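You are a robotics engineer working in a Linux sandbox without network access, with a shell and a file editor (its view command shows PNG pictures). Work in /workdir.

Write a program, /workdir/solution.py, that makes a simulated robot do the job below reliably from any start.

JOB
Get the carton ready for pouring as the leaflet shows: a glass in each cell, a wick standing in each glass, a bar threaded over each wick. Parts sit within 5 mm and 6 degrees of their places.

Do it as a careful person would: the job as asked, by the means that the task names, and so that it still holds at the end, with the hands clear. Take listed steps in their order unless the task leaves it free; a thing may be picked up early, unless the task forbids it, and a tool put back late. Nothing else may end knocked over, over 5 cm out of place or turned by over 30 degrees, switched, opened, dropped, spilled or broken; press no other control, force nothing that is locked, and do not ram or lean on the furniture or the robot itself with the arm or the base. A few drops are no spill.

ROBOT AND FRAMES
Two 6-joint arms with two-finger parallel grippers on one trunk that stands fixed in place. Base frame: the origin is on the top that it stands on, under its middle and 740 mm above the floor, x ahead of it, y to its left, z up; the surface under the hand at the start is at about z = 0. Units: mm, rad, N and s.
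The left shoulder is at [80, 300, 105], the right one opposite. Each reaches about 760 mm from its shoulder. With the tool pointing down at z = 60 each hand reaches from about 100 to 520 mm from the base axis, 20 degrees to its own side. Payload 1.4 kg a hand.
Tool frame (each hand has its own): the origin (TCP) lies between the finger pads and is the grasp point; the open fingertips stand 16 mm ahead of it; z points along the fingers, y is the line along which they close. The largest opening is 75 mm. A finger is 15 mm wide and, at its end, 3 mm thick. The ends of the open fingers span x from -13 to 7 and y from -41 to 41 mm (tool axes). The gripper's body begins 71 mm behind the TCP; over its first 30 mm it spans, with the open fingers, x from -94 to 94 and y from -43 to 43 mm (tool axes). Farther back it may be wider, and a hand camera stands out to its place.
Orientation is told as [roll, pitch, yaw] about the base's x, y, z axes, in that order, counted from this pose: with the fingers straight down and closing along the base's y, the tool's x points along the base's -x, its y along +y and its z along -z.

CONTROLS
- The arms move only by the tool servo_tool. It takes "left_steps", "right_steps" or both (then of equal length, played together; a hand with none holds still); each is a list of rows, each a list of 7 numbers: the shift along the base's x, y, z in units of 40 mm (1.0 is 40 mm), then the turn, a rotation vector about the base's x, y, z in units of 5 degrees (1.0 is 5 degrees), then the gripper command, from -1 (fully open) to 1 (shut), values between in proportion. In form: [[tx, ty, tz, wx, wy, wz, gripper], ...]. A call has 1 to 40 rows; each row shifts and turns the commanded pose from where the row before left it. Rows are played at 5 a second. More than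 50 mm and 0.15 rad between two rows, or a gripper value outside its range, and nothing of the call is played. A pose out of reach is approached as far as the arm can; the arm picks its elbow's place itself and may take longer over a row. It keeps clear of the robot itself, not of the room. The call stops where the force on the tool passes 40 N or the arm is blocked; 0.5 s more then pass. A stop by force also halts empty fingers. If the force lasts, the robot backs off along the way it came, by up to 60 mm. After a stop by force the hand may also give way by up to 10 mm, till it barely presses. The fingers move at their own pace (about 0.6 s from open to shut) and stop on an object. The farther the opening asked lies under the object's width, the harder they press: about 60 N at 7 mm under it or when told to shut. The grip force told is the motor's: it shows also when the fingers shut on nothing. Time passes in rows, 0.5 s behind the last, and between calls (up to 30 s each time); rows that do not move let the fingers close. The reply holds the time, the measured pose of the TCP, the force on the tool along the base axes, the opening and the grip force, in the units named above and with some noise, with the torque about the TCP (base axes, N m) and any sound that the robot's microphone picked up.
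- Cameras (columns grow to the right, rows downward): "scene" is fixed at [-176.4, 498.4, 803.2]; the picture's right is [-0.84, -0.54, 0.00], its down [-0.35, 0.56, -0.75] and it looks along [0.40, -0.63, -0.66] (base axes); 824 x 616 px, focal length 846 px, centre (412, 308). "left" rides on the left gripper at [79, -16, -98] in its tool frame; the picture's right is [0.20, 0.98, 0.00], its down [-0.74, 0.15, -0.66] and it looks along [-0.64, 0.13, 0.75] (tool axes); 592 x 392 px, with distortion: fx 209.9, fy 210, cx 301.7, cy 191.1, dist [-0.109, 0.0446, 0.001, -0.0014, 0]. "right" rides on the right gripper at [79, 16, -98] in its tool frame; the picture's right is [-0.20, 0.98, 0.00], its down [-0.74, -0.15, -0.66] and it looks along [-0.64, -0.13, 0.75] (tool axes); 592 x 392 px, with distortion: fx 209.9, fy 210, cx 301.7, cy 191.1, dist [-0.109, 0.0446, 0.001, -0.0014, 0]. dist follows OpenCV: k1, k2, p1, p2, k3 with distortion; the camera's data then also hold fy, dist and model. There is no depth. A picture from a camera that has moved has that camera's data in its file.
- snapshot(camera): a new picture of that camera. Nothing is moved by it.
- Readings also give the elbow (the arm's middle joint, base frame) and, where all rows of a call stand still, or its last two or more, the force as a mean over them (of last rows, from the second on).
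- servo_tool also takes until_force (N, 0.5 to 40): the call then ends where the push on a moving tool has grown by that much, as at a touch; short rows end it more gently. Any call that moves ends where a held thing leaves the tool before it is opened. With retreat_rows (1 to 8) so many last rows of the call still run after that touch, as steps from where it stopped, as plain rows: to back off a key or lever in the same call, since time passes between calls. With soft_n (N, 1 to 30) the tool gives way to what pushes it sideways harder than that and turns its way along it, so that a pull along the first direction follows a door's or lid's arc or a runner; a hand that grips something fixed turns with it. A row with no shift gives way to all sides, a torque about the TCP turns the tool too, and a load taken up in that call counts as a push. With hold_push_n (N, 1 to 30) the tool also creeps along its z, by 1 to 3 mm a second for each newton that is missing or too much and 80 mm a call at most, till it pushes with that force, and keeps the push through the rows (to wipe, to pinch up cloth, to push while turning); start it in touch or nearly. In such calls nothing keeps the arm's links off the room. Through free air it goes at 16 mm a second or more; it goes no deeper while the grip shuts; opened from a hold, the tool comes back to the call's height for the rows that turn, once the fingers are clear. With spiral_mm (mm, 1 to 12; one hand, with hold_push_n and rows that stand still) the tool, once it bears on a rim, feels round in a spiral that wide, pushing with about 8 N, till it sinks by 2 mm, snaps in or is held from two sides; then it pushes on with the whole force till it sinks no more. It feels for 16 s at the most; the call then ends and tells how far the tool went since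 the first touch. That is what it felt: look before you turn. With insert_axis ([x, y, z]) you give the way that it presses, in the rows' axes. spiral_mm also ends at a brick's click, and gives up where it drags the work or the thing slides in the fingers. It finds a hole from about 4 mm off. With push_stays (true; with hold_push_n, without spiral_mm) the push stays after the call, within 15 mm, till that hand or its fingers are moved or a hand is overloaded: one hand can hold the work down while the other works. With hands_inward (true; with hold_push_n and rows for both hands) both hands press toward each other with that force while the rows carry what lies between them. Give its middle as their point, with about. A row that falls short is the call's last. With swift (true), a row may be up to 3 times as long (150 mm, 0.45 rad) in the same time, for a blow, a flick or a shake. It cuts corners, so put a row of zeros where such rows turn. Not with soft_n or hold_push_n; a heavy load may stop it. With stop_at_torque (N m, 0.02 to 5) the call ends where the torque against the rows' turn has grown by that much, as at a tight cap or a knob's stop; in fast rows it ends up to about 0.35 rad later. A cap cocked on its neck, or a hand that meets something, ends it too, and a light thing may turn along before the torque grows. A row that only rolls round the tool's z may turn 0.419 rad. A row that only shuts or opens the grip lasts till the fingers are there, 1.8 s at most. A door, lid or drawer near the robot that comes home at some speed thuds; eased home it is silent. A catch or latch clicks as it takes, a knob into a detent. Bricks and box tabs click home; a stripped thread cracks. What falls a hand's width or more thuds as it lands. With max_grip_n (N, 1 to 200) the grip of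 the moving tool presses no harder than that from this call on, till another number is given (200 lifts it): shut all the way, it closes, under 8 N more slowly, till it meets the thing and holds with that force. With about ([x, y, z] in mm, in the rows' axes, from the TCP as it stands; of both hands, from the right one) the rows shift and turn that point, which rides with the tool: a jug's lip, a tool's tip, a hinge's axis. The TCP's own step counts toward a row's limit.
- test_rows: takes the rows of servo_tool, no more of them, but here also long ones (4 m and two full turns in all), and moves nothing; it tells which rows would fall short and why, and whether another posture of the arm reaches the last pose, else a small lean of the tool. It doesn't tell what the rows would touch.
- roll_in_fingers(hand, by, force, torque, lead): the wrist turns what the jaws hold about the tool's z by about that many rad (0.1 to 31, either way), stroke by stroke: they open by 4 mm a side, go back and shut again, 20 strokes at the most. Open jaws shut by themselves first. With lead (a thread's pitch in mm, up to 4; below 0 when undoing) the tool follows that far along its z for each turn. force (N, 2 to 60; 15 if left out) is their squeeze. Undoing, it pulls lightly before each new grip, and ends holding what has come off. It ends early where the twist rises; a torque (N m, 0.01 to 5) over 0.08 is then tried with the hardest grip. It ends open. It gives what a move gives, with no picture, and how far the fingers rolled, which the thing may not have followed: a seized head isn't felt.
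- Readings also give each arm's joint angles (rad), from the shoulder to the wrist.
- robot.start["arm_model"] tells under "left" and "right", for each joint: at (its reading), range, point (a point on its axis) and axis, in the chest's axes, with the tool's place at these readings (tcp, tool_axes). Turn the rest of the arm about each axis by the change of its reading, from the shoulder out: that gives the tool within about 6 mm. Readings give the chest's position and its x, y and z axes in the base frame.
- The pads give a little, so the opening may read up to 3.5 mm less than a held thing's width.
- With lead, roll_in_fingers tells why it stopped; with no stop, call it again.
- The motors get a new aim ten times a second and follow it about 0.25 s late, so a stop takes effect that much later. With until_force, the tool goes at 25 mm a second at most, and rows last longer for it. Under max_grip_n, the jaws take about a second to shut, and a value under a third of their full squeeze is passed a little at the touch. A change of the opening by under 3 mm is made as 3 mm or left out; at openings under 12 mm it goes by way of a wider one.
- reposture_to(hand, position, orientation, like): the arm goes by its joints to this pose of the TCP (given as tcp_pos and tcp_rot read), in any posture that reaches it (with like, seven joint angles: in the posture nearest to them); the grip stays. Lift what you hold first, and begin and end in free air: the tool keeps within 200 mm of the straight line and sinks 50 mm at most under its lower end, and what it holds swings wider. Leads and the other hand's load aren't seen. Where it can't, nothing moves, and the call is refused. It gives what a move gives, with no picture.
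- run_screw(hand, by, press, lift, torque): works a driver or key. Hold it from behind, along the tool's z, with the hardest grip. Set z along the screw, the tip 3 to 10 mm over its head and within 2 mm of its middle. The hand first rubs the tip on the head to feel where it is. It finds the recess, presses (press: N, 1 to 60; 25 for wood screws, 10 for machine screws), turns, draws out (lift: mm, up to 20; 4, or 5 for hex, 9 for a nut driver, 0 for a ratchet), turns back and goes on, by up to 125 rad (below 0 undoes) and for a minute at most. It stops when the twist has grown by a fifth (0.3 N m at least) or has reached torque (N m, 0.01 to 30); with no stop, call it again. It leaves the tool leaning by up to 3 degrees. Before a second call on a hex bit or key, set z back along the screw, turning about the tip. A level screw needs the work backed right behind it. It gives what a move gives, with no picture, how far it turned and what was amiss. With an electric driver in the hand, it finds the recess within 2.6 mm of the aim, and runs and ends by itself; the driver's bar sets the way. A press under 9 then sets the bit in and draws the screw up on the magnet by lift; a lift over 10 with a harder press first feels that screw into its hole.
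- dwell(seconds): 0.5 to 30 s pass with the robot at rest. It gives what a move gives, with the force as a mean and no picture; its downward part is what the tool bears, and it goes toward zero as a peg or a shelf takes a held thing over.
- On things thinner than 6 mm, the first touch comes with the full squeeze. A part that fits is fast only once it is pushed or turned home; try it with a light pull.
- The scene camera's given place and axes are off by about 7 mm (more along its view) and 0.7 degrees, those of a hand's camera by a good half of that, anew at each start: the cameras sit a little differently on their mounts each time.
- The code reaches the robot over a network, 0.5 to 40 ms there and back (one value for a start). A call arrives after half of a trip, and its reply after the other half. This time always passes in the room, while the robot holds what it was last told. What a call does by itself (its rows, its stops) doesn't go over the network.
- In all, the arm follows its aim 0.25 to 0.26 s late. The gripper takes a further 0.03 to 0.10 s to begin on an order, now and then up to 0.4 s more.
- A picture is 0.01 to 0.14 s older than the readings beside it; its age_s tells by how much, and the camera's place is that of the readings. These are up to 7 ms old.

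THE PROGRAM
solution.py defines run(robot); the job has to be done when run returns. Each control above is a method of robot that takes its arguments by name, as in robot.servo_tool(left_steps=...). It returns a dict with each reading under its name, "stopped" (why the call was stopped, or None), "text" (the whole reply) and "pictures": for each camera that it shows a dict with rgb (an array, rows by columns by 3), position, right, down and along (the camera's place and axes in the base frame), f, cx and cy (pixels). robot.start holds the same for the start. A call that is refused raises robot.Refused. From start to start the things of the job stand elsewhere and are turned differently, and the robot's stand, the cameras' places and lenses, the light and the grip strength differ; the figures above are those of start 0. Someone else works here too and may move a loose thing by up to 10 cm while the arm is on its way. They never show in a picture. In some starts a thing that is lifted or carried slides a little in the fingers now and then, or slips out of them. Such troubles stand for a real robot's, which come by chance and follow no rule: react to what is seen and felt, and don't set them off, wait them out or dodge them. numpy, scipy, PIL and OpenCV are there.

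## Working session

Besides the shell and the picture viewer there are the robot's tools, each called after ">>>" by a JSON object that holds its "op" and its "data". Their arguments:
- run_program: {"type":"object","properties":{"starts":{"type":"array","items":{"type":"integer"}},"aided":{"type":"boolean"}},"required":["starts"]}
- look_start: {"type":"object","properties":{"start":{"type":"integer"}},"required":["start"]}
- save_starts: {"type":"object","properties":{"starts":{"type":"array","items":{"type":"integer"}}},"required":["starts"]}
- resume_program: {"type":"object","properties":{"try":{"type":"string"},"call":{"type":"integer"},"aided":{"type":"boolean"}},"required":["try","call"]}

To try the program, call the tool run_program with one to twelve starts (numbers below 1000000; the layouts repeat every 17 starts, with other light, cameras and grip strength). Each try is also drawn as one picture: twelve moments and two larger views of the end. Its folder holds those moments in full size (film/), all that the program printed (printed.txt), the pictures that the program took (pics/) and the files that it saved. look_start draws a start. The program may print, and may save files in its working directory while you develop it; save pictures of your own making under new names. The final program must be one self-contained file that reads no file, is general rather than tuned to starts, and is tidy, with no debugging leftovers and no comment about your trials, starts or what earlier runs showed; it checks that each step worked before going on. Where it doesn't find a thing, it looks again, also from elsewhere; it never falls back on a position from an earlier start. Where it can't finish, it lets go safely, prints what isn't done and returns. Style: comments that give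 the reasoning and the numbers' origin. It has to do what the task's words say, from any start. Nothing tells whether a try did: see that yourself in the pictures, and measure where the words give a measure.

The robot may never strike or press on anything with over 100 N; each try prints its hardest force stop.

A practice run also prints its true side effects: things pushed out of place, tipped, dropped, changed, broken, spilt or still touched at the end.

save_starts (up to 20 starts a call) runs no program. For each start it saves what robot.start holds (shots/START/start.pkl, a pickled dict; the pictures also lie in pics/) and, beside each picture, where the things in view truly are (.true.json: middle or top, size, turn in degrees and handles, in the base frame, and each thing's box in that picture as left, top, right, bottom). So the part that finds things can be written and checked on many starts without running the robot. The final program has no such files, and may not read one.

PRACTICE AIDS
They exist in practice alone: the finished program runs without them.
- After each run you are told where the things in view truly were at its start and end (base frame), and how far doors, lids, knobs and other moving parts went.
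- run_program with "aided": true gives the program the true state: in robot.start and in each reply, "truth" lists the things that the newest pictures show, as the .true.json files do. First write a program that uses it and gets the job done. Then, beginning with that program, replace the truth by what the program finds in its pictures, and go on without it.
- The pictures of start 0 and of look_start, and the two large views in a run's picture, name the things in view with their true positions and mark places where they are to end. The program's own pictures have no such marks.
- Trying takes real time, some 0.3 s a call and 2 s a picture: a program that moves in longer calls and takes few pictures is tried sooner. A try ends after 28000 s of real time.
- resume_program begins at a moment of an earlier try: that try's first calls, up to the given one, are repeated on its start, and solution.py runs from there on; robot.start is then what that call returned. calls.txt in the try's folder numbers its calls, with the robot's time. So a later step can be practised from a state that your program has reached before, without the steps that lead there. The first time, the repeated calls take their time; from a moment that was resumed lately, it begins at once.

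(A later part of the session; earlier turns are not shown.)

>>> {"op": "run_program", "data": {"starts": [1005,20021,1012,300047,20034,300044], "aided": true}}

```text
start 1005: the program ran to its end; ended at 779 s after 548 calls; force stops 0; side effects: none; picture: runs/025_start1005/film.png
truly, at the start (base frame, mm): petal glass middle [307.0, 159.0, 43.0], turned -54.0 degrees; long wick middle [275.0, -415.0, 59.0], turned -90.0 degrees; centring bar middle [275.0, -515.0, 28.0], turned -90.0 degrees; petal glass middle [263.0, -29.0, 43.0], turned -115.0 degrees; long wick middle [335.0, -415.0, 59.0], turned -90.0 degrees; centring bar middle [335.0, -515.0, 28.0], turned -90.0 degrees; petal glass middle [402.0, 127.0, 43.0], turned -130.0 degrees; centring bar middle [395.0, -515.0, 28.0], turned -90.0 degrees; petal glass middle [463.0, -79.0, 43.0], turned 75.0 degrees; long wick middle [455.0, -415.0, 59.0], turned -90.0 degrees; centring bar middle [455.0, -515.0, 28.0], turned -90.0 degrees; pouring carton middle [365.0, -220.0, 30.0], turned -90.0 degrees; dark grey work board middle [365.0, -220.0, 14.0], turned -90.0 degrees
truly, at the end (base frame, mm): petal glass middle [364.0, -126.0, 46.0], turned 135.0 degrees; long wick middle [366.0, -189.0, 69.0], turned -42.0 degrees; centring bar middle [364.0, -312.0, 79.0], turned 0.0 degrees; petal glass middle [365.0, -313.0, 46.0], turned -180.0 degrees; long wick middle [365.0, -250.0, 69.0], turned -64.0 degrees; centring bar middle [366.0, -190.0, 79.0], turned 0.0 degrees; petal glass middle [364.0, -189.0, 46.0], turned -89.0 degrees; long wick middle [365.0, -313.0, 69.0], turned -70.0 degrees; centring bar middle [366.0, -250.0, 79.0], turned 1.0 degrees; petal glass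 middle [365.0, -250.0, 46.0], turned 45.0 degrees; long wick middle [364.0, -126.0, 69.0], turned -41.0 degrees; centring bar middle [365.0, -126.0, 79.0], turned 0.0 degrees; pouring carton middle [365.0, -220.0, 30.0], turned -90.0 degrees; dark grey work board middle [365.0, -220.0, 14.0], turned -90.0 degrees; wicking leaflet middle [635.0, -220.0, 133.0], turned -90.0 degrees
The carton is ready.
calls 549 pictures 274 clock 779.5 cpu 172 MB 471

start 20021: the program ran to its end; ended at 769 s after 536 calls; force stops 0; side effects: none; picture: runs/025_start20021/film.png
truly, at the start (base frame, mm): petal glass middle [226.0, 187.0, 43.0], turned 150.0 degrees; long wick middle [275.0, -315.0, 59.0], turned -90.0 degrees; centring bar middle [275.0, -415.0, 28.0], turned -90.0 degrees; petal glass middle [266.0, -92.0, 43.0], turned 178.0 degrees; long wick middle [335.0, -315.0, 59.0], turned -90.0 degrees; centring bar middle [335.0, -415.0, 28.0], turned -90.0 degrees; petal glass middle [503.0, 184.0, 43.0], turned -166.0 degrees; long wick middle [395.0, -315.0, 59.0], turned -90.0 degrees; centring bar middle [395.0, -415.0, 28.0], turned -90.0 degrees; petal glass middle [444.0, -164.0, 43.0], turned 33.0 degrees; long wick middle [455.0, -315.0, 59.0], turned -90.0 degrees; centring bar middle [455.0, -415.0, 28.0], turned -90.0 degrees; pouring carton middle [365.0, -120.0, 30.0], turned -90.0 degrees; dark grey work board middle [365.0, -120.0, 14.0], turned -90.0 degrees; wicking leaflet middle [638.0, -129.0, 133.0], turned -90.0 degrees
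truly, at the end (base frame, mm): petal glass middle [364.0, -27.0, 46.0], turned 90.0 degrees; long wick middle [365.0, -151.0, 69.0], turned -67.0 degrees; centring bar middle [365.0, -212.0, 79.0], turned 0.0 degrees; petal glass middle [365.0, -213.0, 46.0], turned -45.0 degrees; long wick middle [365.0, -213.0, 69.0], turned -78.0 degrees; centring bar middle [365.0, -150.0, 79.0], turned 0.0 degrees; petal glass middle [366.0, -89.0, 46.0], turned 134.0 degrees; long wick middle [365.0, -90.0, 69.0], turned -41.0 degrees; centring bar middle [366.0, -90.0, 79.0], turned 0.0 degrees; petal glass middle [366.0, -151.0, 46.0], turned 135.0 degrees; long wick middle [364.0, -27.0, 69.0], turned -48.0 degrees; centring bar middle [364.0, -27.0, 79.0], turned 0.0 degrees; pouring carton middle [365.0, -120.0, 30.0], turned -90.0 degrees; dark grey work board middle [365.0, -120.0, 14.0], turned -90.0 degrees; wicking leaflet middle [638.0, -129.0, 133.0], turned -90.0 degrees
The carton is ready.
calls 537 pictures 276 clock 769.0 cpu 165 MB 453

start 1012: the program ran to its end; ended at 738 s after 535 calls; force stops 0; side effects: none; picture: runs/025_start1012/film.png
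truly, at the start (base frame, mm): petal glass middle [331.0, 175.0, 43.0], turned -126.0 degrees; long wick middle [275.0, -265.0, 59.0], turned -90.0 degrees; centring bar middle [275.0, -365.0, 28.0], turned -90.0 degrees; petal glass middle [235.0, -149.0, 43.0], turned -85.0 degrees; long wick middle [335.0, -265.0, 59.0], turned -90.0 degrees; centring bar middle [335.0, -365.0, 28.0], turned -90.0 degrees; petal glass middle [403.0, 277.0, 43.0], turned -98.0 degrees; long wick middle [395.0, -265.0, 59.0], turned -90.0 degrees; centring bar middle [395.0, -365.0, 28.0], turned -90.0 degrees; petal glass middle [447.0, 125.0, 43.0], turned 172.0 degrees; long wick middle [455.0, -265.0, 59.0], turned -90.0 degrees; centring bar middle [455.0, -365.0, 28.0], turned -90.0 degrees; pouring carton middle [365.0, -70.0, 30.0], turned -90.0 degrees; dark grey work board middle [365.0, -70.0, 14.0], turned -90.0 degrees; wicking leaflet middle [635.0, -70.0, 133.0], turned -90.0 degrees
truly, at the end (base frame, mm): petal glass middle [365.0, 22.0, 46.0], turned 180.0 degrees; long wick middle [364.0, -163.0, 69.0], turned -69.0 degrees; centring bar middle [365.0, -164.0, 79.0], turned 0.0 degrees; petal glass middle [365.0, -163.0, 46.0], turned -135.0 degrees; long wick middle [364.0, -101.0, 69.0], turned -68.0 degrees; centring bar middle [365.0, -101.0, 79.0], turned 0.0 degrees; petal glass middle [364.0, -101.0, 46.0], turned 179.0 degrees; long wick middle [364.0, -39.0, 69.0], turned -48.0 degrees; centring bar middle [365.0, -39.0, 79.0], turned 0.0 degrees; petal glass middle [365.0, -38.0, 46.0], turned 89.0 degrees; long wick middle [366.0, 22.0, 69.0], turned -48.0 degrees; centring bar middle [366.0, 23.0, 79.0], turned 0.0 degrees; pouring carton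 middle [365.0, -70.0, 30.0], turned -90.0 degrees; dark grey work board middle [365.0, -70.0, 14.0], turned -90.0 degrees
The carton is ready.
calls 536 pictures 272 clock 737.9 cpu 156 MB 468

start 300047: the program ran to its end; ended at 845 s after 567 calls; force stops 0; side effects: none; picture: runs/025_start300047/film.png
truly, at the start (base frame, mm): petal glass middle [201.0, 35.0, 43.0], turned 103.0 degrees; long wick middle [225.0, -415.0, 59.0], turned -90.0 degrees; centring bar middle [225.0, -515.0, 28.0], turned -90.0 degrees; petal glass middle [198.0, -114.0, 43.0], turned -67.0 degrees; long wick middle [285.0, -415.0, 59.0], turned -90.0 degrees; centring bar middle [285.0, -515.0, 28.0], turned -90.0 degrees; petal glass middle [339.0, 228.0, 21.0], turned -6.0 degrees; long wick middle [345.0, -415.0, 59.0], turned -90.0 degrees; centring bar middle [345.0, -515.0, 28.0], turned -90.0 degrees; petal glass middle [399.0, -27.0, 43.0], turned 101.0 degrees; long wick middle [405.0, -415.0, 59.0], turned -90.0 degrees; centring bar middle [405.0, -515.0, 28.0], turned -90.0 degrees; pouring carton middle [315.0, -220.0, 30.0], turned -90.0 degrees; dark grey work board middle [315.0, -220.0, 14.0], turned -90.0 degrees; wicking leaflet middle [585.0, -220.0, 133.0], turned -90.0 degrees
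truly, at the end (base frame, mm): petal glass middle [315.0, -313.0, 46.0], turned 45.0 degrees; long wick middle [315.0, -251.0, 69.0], turned -56.0 degrees; centring bar middle [315.0, -312.0, 79.0], turned 0.0 degrees; petal glass middle [315.0, -127.0, 46.0], turned -91.0 degrees; long wick middle [315.0, -313.0, 69.0], turned -71.0 degrees; centring bar middle [315.0, -252.0, 79.0], turned 0.0 degrees; petal glass middle [315.0, -189.0, 46.0], turned -89.0 degrees; long wick middle [315.0, -189.0, 69.0], turned -38.0 degrees; centring bar middle [315.0, -190.0, 79.0], turned 0.0 degrees; petal glass middle [315.0, -252.0, 46.0], turned -135.0 degrees; long wick middle [315.0, -128.0, 69.0], turned -43.0 degrees; centring bar middle [315.0, -128.0, 79.0], turned -1.0 degrees; pouring carton middle [315.0, -220.0, 29.0], turned -90.0 degrees; dark grey work board middle [315.0, -220.0, 14.0], turned -90.0 degrees; wicking leaflet middle [585.0, -220.0, 133.0], turned -90.0 degrees; mould leaflet middle [569.0, 710.0, 403.0], turned -90.0 degrees
The carton is ready.
calls 568 pictures 288 clock 844.6 cpu 183 MB 463

start 20034: the program ran to its end; ended at 766 s after 525 calls; force stops 0; side effects: none; picture: runs/025_start20034/film.png
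truly, at the start (base frame, mm): petal glass middle [173.0, 37.0, 43.0], turned 74.0 degrees; long wick middle [225.0, -415.0, 59.0], turned -90.0 degrees; centring bar middle [225.0, -515.0, 28.0], turned -90.0 degrees; petal glass middle [229.0, -46.0, 43.0], turned 9.0 degrees; long wick middle [285.0, -415.0, 59.0], turned -90.0 degrees; centring bar middle [285.0, -515.0, 28.0], turned -90.0 degrees; petal glass middle [384.0, 144.0, 43.0], turned -75.0 degrees; long wick middle [345.0, -415.0, 59.0], turned -90.0 degrees; centring bar middle [345.0, -515.0, 28.0], turned -90.0 degrees; petal glass middle [396.0, -243.0, 43.0], turned 126.0 degrees; long wick middle [405.0, -415.0, 59.0], turned -90.0 degrees; centring bar middle [405.0, -515.0, 28.0], turned -90.0 degrees; pouring carton middle [315.0, -220.0, 30.0], turned -90.0 degrees; dark grey work board middle [315.0, -220.0, 14.0], turned -90.0 degrees
truly, at the end (base frame, mm): petal glass middle [315.0, -189.0, 46.0], turned 90.0 degrees; long wick middle [314.0, -313.0, 69.0], turned -70.0 degrees; centring bar middle [315.0, -188.0, 79.0], turned 0.0 degrees; petal glass middle [314.0, -313.0, 46.0], turned -45.0 degrees; long wick middle [314.0, -252.0, 69.0], turned -63.0 degrees; centring bar middle [315.0, -314.0, 79.0], turned 0.0 degrees; petal glass middle [315.0, -252.0, 46.0], turned -46.0 degrees; long wick middle [315.0, -189.0, 69.0], turned -53.0 degrees; centring bar middle [315.0, -126.0, 79.0], turned 0.0 degrees; petal glass middle [315.0, -127.0, 46.0], turned -134.0 degrees; long wick middle [315.0, -127.0, 69.0], turned -42.0 degrees; centring bar middle [315.0, -252.0, 79.0], turned 0.0 degrees; pouring carton middle [315.0, -220.0, 30.0], turned -90.0 degrees; dark grey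 work board middle [315.0, -220.0, 14.0], turned -90.0 degrees; wicking leaflet middle [589.0, -233.0, 133.0], turned -89.0 degrees
The carton is ready.
calls 526 pictures 268 clock 766.1 cpu 183 MB 462

start 300044: the program ran to its end; ended at 2283 s after 1262 calls; force stops 9, the hardest at 42 N; side effects: pour carton tipped; picture: runs/025_start300044/film.png
truly, at the start (base frame, mm): petal glass middle [160.0, 45.0, 43.0], turned -34.0 degrees; long wick middle [225.0, -415.0, 59.0], turned -90.0 degrees; centring bar middle [225.0, -515.0, 28.0], turned -90.0 degrees; petal glass middle [189.0, -94.0, 43.0], turned 32.0 degrees; long wick middle [285.0, -415.0, 59.0], turned -90.0 degrees; centring bar middle [285.0, -515.0, 28.0], turned -90.0 degrees; petal glass middle [535.0, 40.0, 21.0], turned -93.0 degrees; long wick middle [345.0, -415.0, 59.0], turned -90.0 degrees; centring bar middle [345.0, -515.0, 28.0], turned -90.0 degrees; petal glass middle [395.0, -328.0, 43.0], turned -142.0 degrees; long wick middle [405.0, -415.0, 59.0], turned -90.0 degrees; centring bar middle [405.0, -515.0, 28.0], turned -90.0 degrees; pouring carton middle [315.0, -220.0, 30.0], turned -90.0 degrees; dark grey work board middle [315.0, -220.0, 14.0], turned -90.0 degrees
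truly, at the end (base frame, mm): petal glass middle [203.0, 16.0, 43.0], turned 65.0 degrees; long wick middle [225.0, -415.0, 59.0], turned -90.0 degrees; centring bar middle [225.0, -515.0, 28.0], turned -90.0 degrees; petal glass middle [280.0, -112.0, 35.0], turned 63.0 degrees; long wick middle [244.0, -376.0, 18.0], turned -139.0 degrees; centring bar middle [285.0, -515.0, 28.0], turned -90.0 degrees; petal glass middle [409.0, -197.0, 34.0], turned -147.0 degrees; long wick middle [283.0, -374.0, 18.0], turned 59.0 degrees; centring bar middle [338.0, -517.0, 28.0], turned -78.0 degrees; petal glass middle [219.0, -160.0, 43.0], turned -174.0 degrees; long wick middle [410.0, -342.0, 18.0], turned 66.0 degrees; centring bar middle [405.0, -515.0, 28.0], turned -90.0 degrees; pouring carton middle [309.0, -222.0, 51.0], turned -104.0 degrees; dark grey work board middle [315.0, -220.0, 14.0], turned -90.0 degrees; wicking leaflet middle [593.0, -238.0, 133.0], turned -90.0 degrees
 the force on the tool passed its limit at 40 N (the readings are from after the stop); the commanded pose is now the measured one
  !! call 1135 stopped: stopped in row 6 (right hand): the force on the tool passed its limit at 42 N (the readings are from after the stop); the commanded pose is now the measured one
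A step failed: the right arm stopped in row 6 (right hand): the force on the tool passed its limit at 42 N (the readings are from after the stop); the commanded pose is now the measured one
  !! call 1156 stopped: stopped in row 7 (right hand): the force on the tool passed its limit at 41 N (the readings are from after the stop); the commanded pose is now the measured one
A step failed: the right arm stopped in row 7 (right hand): the force on the tool passed its limit at 41 N (the readings are from after the stop); the commanded pose is now the measured one
  !! call 1203 stopped: stopped in row 4 (right hand): the force on the tool passed its limit at 40 N (the readings are from after the stop); the commanded pose is now the measured one
A step failed: the right arm stopped in row 4 (right hand): the force on the tool passed its limit at 40 N (the readings are from after the stop); the commanded pose is now the measured one
A step failed: there is no room for the hand at the glass
  !! call 1255 stopped: stopped in row 4 (right hand): the force on the tool passed its limit at 40 N (the readings are from after the stop); the commanded pose is now the measured one
A step failed: the right arm stopped in row 4 (right hand): the force on the tool passed its limit at 40 N (the readings are from after the stop); the commanded pose is now the measured one
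Traceback (most recent call last):
  File "solution.py", line 2172, in work_logged
    try: _work(self)
         ~~~~~^^^^^^
  File "solution.py", line 2077, in work
    raise Trouble("too many steps have failed")
<run_path>.Trouble: too many steps have failed

Giving up: too many steps have failed
  !! call 1259 stopped: stopped in row 24 (right hand): the force on the tool changed by as much as was asked; the commanded pose now lies on the row's line, as far along as the tool got
Not done: cell 1 from the rack has no well placed glass, wick, bar.
Not done: cell 2 from the rack has no well placed glass, wick, bar.
Not done: cell 3 from the rack has no well placed glass, wick, bar.
Not done: cell 4 from the rack has no well placed glass, wick, bar.
calls 1263 pictures 501 clock 2283.1 cpu 443 MB 519
```

```bash
cd /workdir; grep -v "settle" runs/025_start300044/trace.txt | cut -c1-220 | head -110
```

```text
Found [('glass', [79.8, -108.1, 42.9], 0.0, 0.54), ('glass', [-126.0, 126.0, 42.9], 0.0, 0.47), ('glass', [-154.6, 265.0, 42.9], 0.0, 0.27), ('glass', [217.9, 259.6, 21.5], 1.46, 0.26), ('wick', [29.6, -194.9, 59.2], 0.0
glass [-126.   126.    42.9] right fault inf 
    #37 glass ok at [-126.   125.9   42.9] moved [-0.  -0.1 -0. ] tilt 0 yaw 31 err [-0.  -0.1 -0.1] true tilt 0 yaw 32
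    #39 glass ok at [-126.   125.8   42.9] moved [-0. -0. -0.] tilt 0 yaw 31 err [-0.  -0.2 -0.1] true tilt 0 yaw 32
    #42 glass ok at [-126.1  125.8   42.9] moved [-0. -0. -0.] tilt 0 yaw 31 err [-0.1 -0.2 -0.1] true tilt 0 yaw 32
    #47 glass ok at [-128.1  122.4   66.2] moved [-0.3  0.1 -0. ] tilt 6 yaw 31 err [-0.1  0.4 -0.8] true tilt 6 yaw 32
    #50 glass MOVED at [-34.9  85.4  80.8] moved [-1.1 -4.7 -9.7] tilt 9 yaw 50 err [  3.1 -10.6   4.8] true tilt 24 yaw 52
    #52 glass MOVED at [-38.7  96.2  75.5] moved [-3.9 10.8 -5.4] tilt 23 yaw 51 err [-0.7  0.2 -0.5] true tilt 24 yaw 52
    #57 glass MOVED at [-2.  91.9 84.7] moved [ 0.3  2.5 -0.5] tilt 12 yaw 47 err [ 0.   0.9 -1.3] true tilt 12 yaw 48
    #61 glass ok at [-2.  90.3 83.8] moved [-0.1 -0.1  0.1] tilt 9 yaw 45 err [ 0.   0.3 -1.2] true tilt 8 yaw 45
glass to [ 0. 93. 46.]
    #63 glass ok at [-2.  90.3 83.8] moved [-0.1  0.   0. ] tilt 9 yaw 45 err [-0.   0.3 -1.2] true tilt 8 yaw 45
    #69 glass ok at [ 1.3 94.  48.2] moved [-0.4 -0.1  0.2] tilt 0 yaw 45 err [ 0.3 -0.  -0.8] true tilt 1 yaw 45
    #72 glass ok at [ 1.  93.4 45.3] moved [-0.4 -0.1  0.3] tilt 0 yaw 45 err [ 0.   0.4 -0.7] true tilt 1 yaw 45
    #75 glass ok at [-0.3 93.7 46. ] moved [-1.3  0.3 -0. ] tilt 0 yaw 45 err [-0.3 -0.3 -0. ] true tilt 0 yaw 45
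glass [  79.8 -108.1   42.9] right fault inf 
    #78 glass ok at [  79.9 -107.9   42.9] moved [ 0.1  0.2 -0. ] tilt 0 yaw -7 err [-0.1  0.1 -0.1] true tilt 0 yaw -142
    #80 glass ok at [  80.  -107.8   42.9] moved [ 0.   0.1 -0. ] tilt 0 yaw -7 err [-0.   0.2 -0.1] true tilt 0 yaw -142
    #82 glass ok at [  80.  -107.8   42.9] moved [0.1 0.  0. ] tilt 0 yaw -7 err [ 0.   0.2 -0.1] true tilt 0 yaw -142
    #87 glass ok at [  77.8 -107.7   64.3] moved [ 0.3 -0.2  0.2] tilt 4 yaw -7 err [-0.2  0.3  0.3] true tilt 4 yaw -142
    #90 glass ok at [-5.2 26.8 92.9] moved [ 0.1 -0.   0.1] tilt 11 yaw 91 err [-0.2  0.8 -0.1] true tilt 11 yaw -45
    #92 glass ok at [-5.2 26.8 92.9] moved [ 0.1 -0.   0.1] tilt 11 yaw 90 err [-0.2  0.8 -0.1] true tilt 11 yaw -45
    #96 glass ok at [-4.4 28.  85.8] moved [ 0.1 -0.   0.1] tilt 9 yaw 90 err [-0.4  1.  -0.2] true tilt 9 yaw -46
glass to [ 0. 31. 46.]
    #98 glass ok at [-4.4 28.  85.8] moved [ 0.1 -0.   0.1] tilt 9 yaw 90 err [-0.4  1.  -0.2] true tilt 9 yaw -46
    #102 glass ok at [ 0.3 30.8 47.3] moved [-0.  -0.1  0.1] tilt 0 yaw 89 err [ 0.3  0.8 -0.7] true tilt 0 yaw -45
    #105 glass ok at [ 0.1 30.9 45.4] moved [ 0.   0.1 -0. ] tilt 0 yaw 89 err [ 0.1  0.9 -0.6] true tilt 0 yaw -45
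    #108 glass ok at [-0.4 30.5 46. ] moved [-0.5 -0.4 -0. ] tilt 0 yaw 90 err [-0.4  0.5 -0. ] true tilt 0 yaw -45
glass [-154.6  265.    42.9] right fault inf 
    #111 glass ok at [-154.7  265.1   42.9] moved [-0.1  0.1 -0. ] tilt 0 yaw 10 err [ 0.3  0.1 -0.1] true tilt 0 yaw -34
    #113 glass ok at [-154.8  265.    42.9] moved [-0.1 -0.  -0. ] tilt 0 yaw 10 err [ 0.2  0.  -0.1] true tilt 0 yaw -34
    #118 glass ok at [-154.7  265.    42.9] moved [ 0. -0.  0.] tilt 0 yaw 10 err [ 0.3  0.  -0.1] true tilt 0 yaw -34
    #123 glass ok at [-154.5  261.8   63.6] moved [ 0.4 -0.4 -0.1] tilt 3 yaw 10 err [ 0.5 -0.2 -0.4] true tilt 4 yaw -35
    #126 glass ok at [-10.9 -91.3  90.5] moved [ 0.3 -1.   0.5] tilt 11 yaw -43 err [ 1.1  0.7 -0.5] true tilt 11 yaw -88
    #128 glass ok at [-10.8 -91.3  90.6] moved [ 0.3 -0.9  0.4] tilt 11 yaw -43 err [ 1.2  0.7 -0.4] true tilt 11 yaw -88
    #131 glass ok at [ -6.  -93.4  85. ] moved [ 0.2 -1.1  0.4] tilt 10 yaw -45 err [ 1.   0.6 -1. ] true tilt 10 yaw -90
glass to [  0. -93.  46.]
    #133 glass ok at [ -6.  -93.3  85. ] moved [ 0.2 -1.1  0.5] tilt 10 yaw -45 err [ 1.   0.7 -1. ] true tilt 10 yaw -90
    #139 glass ok at [  0.9 -93.4  48.4] moved [ 0.1 -0.9  0.4] tilt 0 yaw -46 err [ 0.9  0.6 -0.6] true tilt 1 yaw -90
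    #142 glass ok at [  0.4 -93.4  45.5] moved [ 0.2 -1.   0.4] tilt 1 yaw -46 err [ 0.4  0.6 -0.5] true tilt 2 yaw -90
    #145 glass ok at [ -0.7 -94.5  46. ] moved [-1.1 -1.1 -0. ] tilt 0 yaw -45 err [ 0.3  0.5 -0. ] true tilt 0 yaw -90
glass [217.9 259.6  21.5] left fault inf 
    #148 glass ok at [218.  259.7  21.5] moved [0.  0.2 0. ] tilt 84 yaw -5 err [-2.  -0.3  0.5] true tilt 84 yaw -93
    #151 glass ok at [218.  259.8  21.6] moved [0.  0.1 0. ] tilt 84 yaw 7 err [-2.  -0.2  0.6] true tilt 84 yaw -93
    #154 glass ok at [218.  259.9  21.6] moved [ 0.  0. -0.] tilt 84 yaw 18 err [-2.  -0.1  0.6] true tilt 84 yaw -93
    #159 glass MOVED at [217.3 261.7  31.2] moved [ 1.3 -0.2 -3.4] tilt 91 yaw 103 err [ 0.3  3.7 -2.8] true tilt 82 yaw -99
    #162 glass ok at [-106.2  208.6   58.4] moved [ 0.9 -3.4  1.3] tilt 80 yaw -58 err [ 1.8 -2.4 -2.6] true tilt 71 yaw -175
    #164 glass ok at [-106.3  208.7   58.4] moved [ 0.8 -3.1  1.1] tilt 80 yaw -58 err [ 1.7 -2.3 -2.6] true tilt 71 yaw -175
    #168 glass ok at [-105.5  210.8   50.9] moved [ 0.8 -3.2  1. ] tilt 82 yaw -54 err [ 2.5 -2.2 -3.1] true tilt 72 yaw -174
glass to [-105.   210.    34.5]
    #170 glass ok at [-105.5  210.7   50.9] moved [ 0.7 -3.2  1. ] tilt 81 yaw -54 err [ 2.5 -2.3 -3.1] true tilt 72 yaw -174
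    #175 glass ok at [-105.3  210.2   36.7] moved [ 0.4 -2.9  0.9] tilt 84 yaw -57 err [ 1.7 -1.8 -3.3] true tilt 75 yaw -172
    #180 glass ok at [-104.2  209.4   36.9] moved [ 0.8 -3.4  0.4] tilt 84 yaw -54 err [ 1.8 -1.6 -4.1] true tilt 74 yaw -173
    #183 glass ok at [-104.9  210.3   33.4] moved [ 0.5 -3.2  0.9] tilt 85 yaw -52 err [ 2.1 -1.7 -3.6] true tilt 75 yaw -172
Found [('glass', [-104.2, 208.6, 34.5], 1.46, 0.36)]
    #196 glass ok at [-0.2 94.  46. ] moved [0.1 0.3 0. ] tilt 0 yaw 45 err [-0.2  0.   0. ] true tilt 0 yaw 45
Stock: [('glass', [-0.4, 30.5, 46.0], 0.4), ('glass', [-0.2, 94.0, 46.0], 0.5), ('glass', [-0.7, -94.5, 46.0], 0.1)]
glass [-104.2  208.6   34.5] right fault inf 
    #200 glass ok at [-104.6  208.5   34.5] moved [-0.4 -0.   0. ] tilt 84 yaw -16 err [ 0.4 -0.5  0.5] true tilt 84 yaw -167
    #203 glass ok at [-104.7  208.6   34.5] moved [-0.2  0.  -0. ] tilt 84 yaw -16 err [ 0.3 -0.4  0.5] true tilt 84 yaw -167
    #205 glass ok at [-104.8  208.6   34.5] moved [-0.1  0.  -0. ] tilt 84 yaw -16 err [ 0.2 -0.4  0.5] true tilt 84 yaw -167
    #210 glass ok at [-104.6  208.2   55.7] moved [-0.3  0.2 -0. ] tilt 87 yaw -0 err [0.4 0.2 0.7] true tilt 87 yaw -164
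    #213 glass ok at [-73.9 206.8  64.9] moved [ 0.1 -0.3 -0.4] tilt 4 yaw -16 err [ 0.1  0.8 -0.1] true tilt 2 yaw -151
    #215 glass ok at [-73.9 206.8  64.9] moved [ 0.2 -0.3 -0.4] tilt 4 yaw -16 err [ 0.1  0.8 -0.1] true tilt 2 yaw -151
    #219 glass ok at [-71.3 208.3  60.2] moved [ 0.2 -0.3 -0.3] tilt 3 yaw -15 err [-0.3  1.3 -0.8] true tilt 0 yaw -150
glass to [-70. 210.  43.]
    #221 glass ok at [-71.3 208.3  60.2] moved [ 0.2 -0.3 -0.3] tilt 3 yaw -15 err [-0.3  1.3 -0.8] true tilt 0 yaw -150
    #226 glass ok at [-70.  210.5  45.7] moved [ 0.1 -0.4 -0.3] tilt 1 yaw -15 err [-0.   0.5 -0.3] true tilt 2 yaw -150
    #229 glass ok at [-70.1 210.   43.2] moved [ 0.1 -0.3 -0.3] tilt 1 yaw -15 err [-0.1  1.  -0.8] true tilt 2 yaw -150
    #232 glass ok at [-70.6 207.8  43. ] moved [-0.5 -2.2 -0. ] tilt 0 yaw -14 err [-0.6 -0.2 -0. ] true tilt 0 yaw -149
glass [-70.6 207.8  43. ] right fault inf 
    #235 glass ok at [-70.5 207.7  43. ] moved [ 0.1 -0.1 -0. ] tilt 0 yaw -15 err [-0.5 -0.3 -0. ] true tilt 0 yaw -149
    #237 glass ok at [-70.4 207.7  43. ] moved [ 0.  -0.1 -0. ] tilt 0 yaw -15 err [-0.4 -0.3 -0. ] true tilt 0 yaw -149
    #240 glass ok at [-70.4 207.7  43. ] moved [-0. -0. -0.] tilt 0 yaw -15 err [-0.4 -0.3 -0. ] true tilt 0 yaw -149
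    #245 glass ok at [-70.9 204.7  66.5] moved [ 0.3 -0.   0. ] tilt 4 yaw -15 err [-0.9 -0.3 -0.5] true tilt 5 yaw -149
  !! call 246 stopped: stopped in row 12 (right hand): the held thing left the tool; the commanded pose is now the measured one
A step failed: the right arm stopped in row 12 (right hand): the held thing left the tool; the commanded pose is now the measured one
Found [('glass', [-100.1, 67.1, 34.5], 1.45, 0.41)]
    #258 glass ok at [-0.6 30.3 46. ] moved [-0.2 -0.1  0. ] tilt 0 yaw 90 err [-0.6  0.3  0. ] true tilt 0 yaw -45
    #258 glass ok at [ 3.9 92.5 45.9] moved [ 4.1 -1.5 -0.1] tilt 0 yaw 48 err [-1.1  0.5 -0.1] true tilt 0 yaw 48
    #258 glass ok at [ -0.7 -94.2  46. ] moved [ 0.1  0.3 -0. ] tilt 0 yaw -46 err [ 0.3  0.8 -0. ] true tilt 0 yaw -90
Stock: [('glass', [-0.6, 30.3, 46.0], 0.4), ('glass', [3.9, 92.5, 45.9], 3.1), ('glass', [-0.7, -94.2, 46.0], 0.5)]
glass [ 3.9 92.5 45.9] right fault 0.79 
    #261 glass ok at [ 3.9 92.4 45.8] moved [-0.  -0.1 -0.1] tilt 0 yaw 48 err [-1.1  0.4 -0.2] true tilt 0 yaw 48
    #263 glass ok at [ 4.  92.4 45.8] moved [ 0.1 -0.  -0. ] tilt 0 yaw 48 err [-1.   0.4 -0.2] true tilt 0 yaw 48
    #266 glass ok at [ 4.  92.4 45.8] moved [ 0. -0.  0.] tilt 0 yaw 48 err [-1.   0.4 -0.2] true tilt 0 yaw 48
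    #270 glass ok at [ 4.  92.3 45.9] moved [-0.1 -0.1 -0. ] tilt 0 yaw 48 err [-1.   0.3 -0.1] true tilt 0 yaw 48
glass to [ 0. 93. 46.]
    #272 glass ok at [ 4.1 92.3 45.8] moved [-0.1 -0.1 -0. ] tilt 1 yaw 48 err [-0.9  0.3 -0.2] true tilt 0 yaw 48
    #277 glass ok at [-0.1 93.5 48.6] moved [-0.1 -0.  -0. ] tilt 0 yaw 45 err [-0.1  0.5 -0.4] true tilt 1 yaw 45
    #280 glass ok at [-0.2 93.4 48.2] moved [-0.1 -0.1 -0. ] tilt 0 yaw 45 err [-0.2  0.4 -0.8] true tilt 1 yaw 45
    #282 glass ok at [-0.2 93.4 48.1] moved [-0.1 -0.1 -0. ] tilt 0 yaw 45 err [-0.2  0.4 -0.9] true tilt 1 yaw 45
    #285 glass ok at [-0.6 93.2 45.8] moved [-0.1 -0.1 -0. ] tilt 0 yaw 45 err [-0.6  0.2 -0.2] true tilt 1 yaw 45
    #288 glass ok at [-1.  93.3 46. ] moved [-0.4  0.1 -0. ] tilt 0 yaw 45 err [-1.   0.3 -0. ] true tilt 0 yaw 45
glass [-100.1   67.1   34.5] right fault inf 
    #291 glass MOVED at [-105.8   62.9   34.4] moved [-5.7 -4.2 -0.1] tilt 83 yaw -75 err [-5.8 -4.1  0.4] true tilt 84 yaw -72
    #299 glass MOVED at [-100.    67.4   34.5] moved [5.8 4.6 0.1] tilt 83 yaw -75 err [0.  0.4 0.5] true tilt 84 yaw -72
    #307 glass ok at [-99.8  67.4  34.5] moved [ 0.2 -0.   0. ] tilt 83 yaw -75 err [0.2 0.4 0.5] true tilt 84 yaw -72
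    #312 glass ok at [-100.4   68.8   52.2] moved [0.4 0.5 0.5] tilt 82 yaw -69 err [-0.4  0.8 -0.8] true tilt 84 yaw -67
    #315 glass ok at [-28.5 217.1  73.4] moved [-0.4  0.2 -0.7] tilt 4 yaw 6 err [-0.5  0.1  0.4] true tilt 3 yaw 7
    #317 glass ok at [-28.6 215.2  71.4] moved [-0.4  0.1 -0.7] tilt 4 yaw 6 err [-0.6 -0.8  0.4] true tilt 3 yaw 7
    #326 glass ok at [-31.6 215.2  67.9] moved [-0.2  0.1 -0.3] tilt 4 yaw 4 err [-0.6  0.2 -0.1] true tilt 4 yaw 4
    #335 glass ok at [-31.8 216.4  67.7] moved [-0.2  0.2 -0.3] tilt 2 yaw 4 err [-0.8  0.4 -0.3] true tilt 1 yaw 4
glass to [-35. 210.  43.]
    #337 glass ok at [-31.7 215.9  67.6] moved [-0.2  0.1 -0.3] tilt 2 yaw 4 err [-0.7 -0.1 -0.4] true tilt 1 yaw 4
    #346 glass ok at [-34.2 216.4  44.9] moved [-0.2  0.2 -0.3] tilt 1 yaw 2 err [-0.2  0.4 -1.1] true tilt 2 yaw 3
    #355 glass ok at [-35.3 209.   46.2] moved [-0.2  0.2 -0.2] tilt 3 yaw 3 err [-0.3 -1.  -0.8] true tilt 4 yaw 3
    #364 glass ok at [-34.  214.   45.7] moved [-0.2  0.3 -0.2] tilt 0 yaw 2 err [ 0.  -1.  -0.3] true tilt 2 yaw 2
    #367 glass ok at [-33.1 217.   45.8] moved [-0.2  0.1 -0.2] tilt 4 yaw 5 err [-0.1  0.  -0.2] true tilt 5 yaw 5
    #369 glass ok at [-33.  217.2  45.9] moved [-0.2  0.2 -0.2] tilt 4 yaw 5 err [ 0.   0.2 -1.1] true tilt 5 yaw 5
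```

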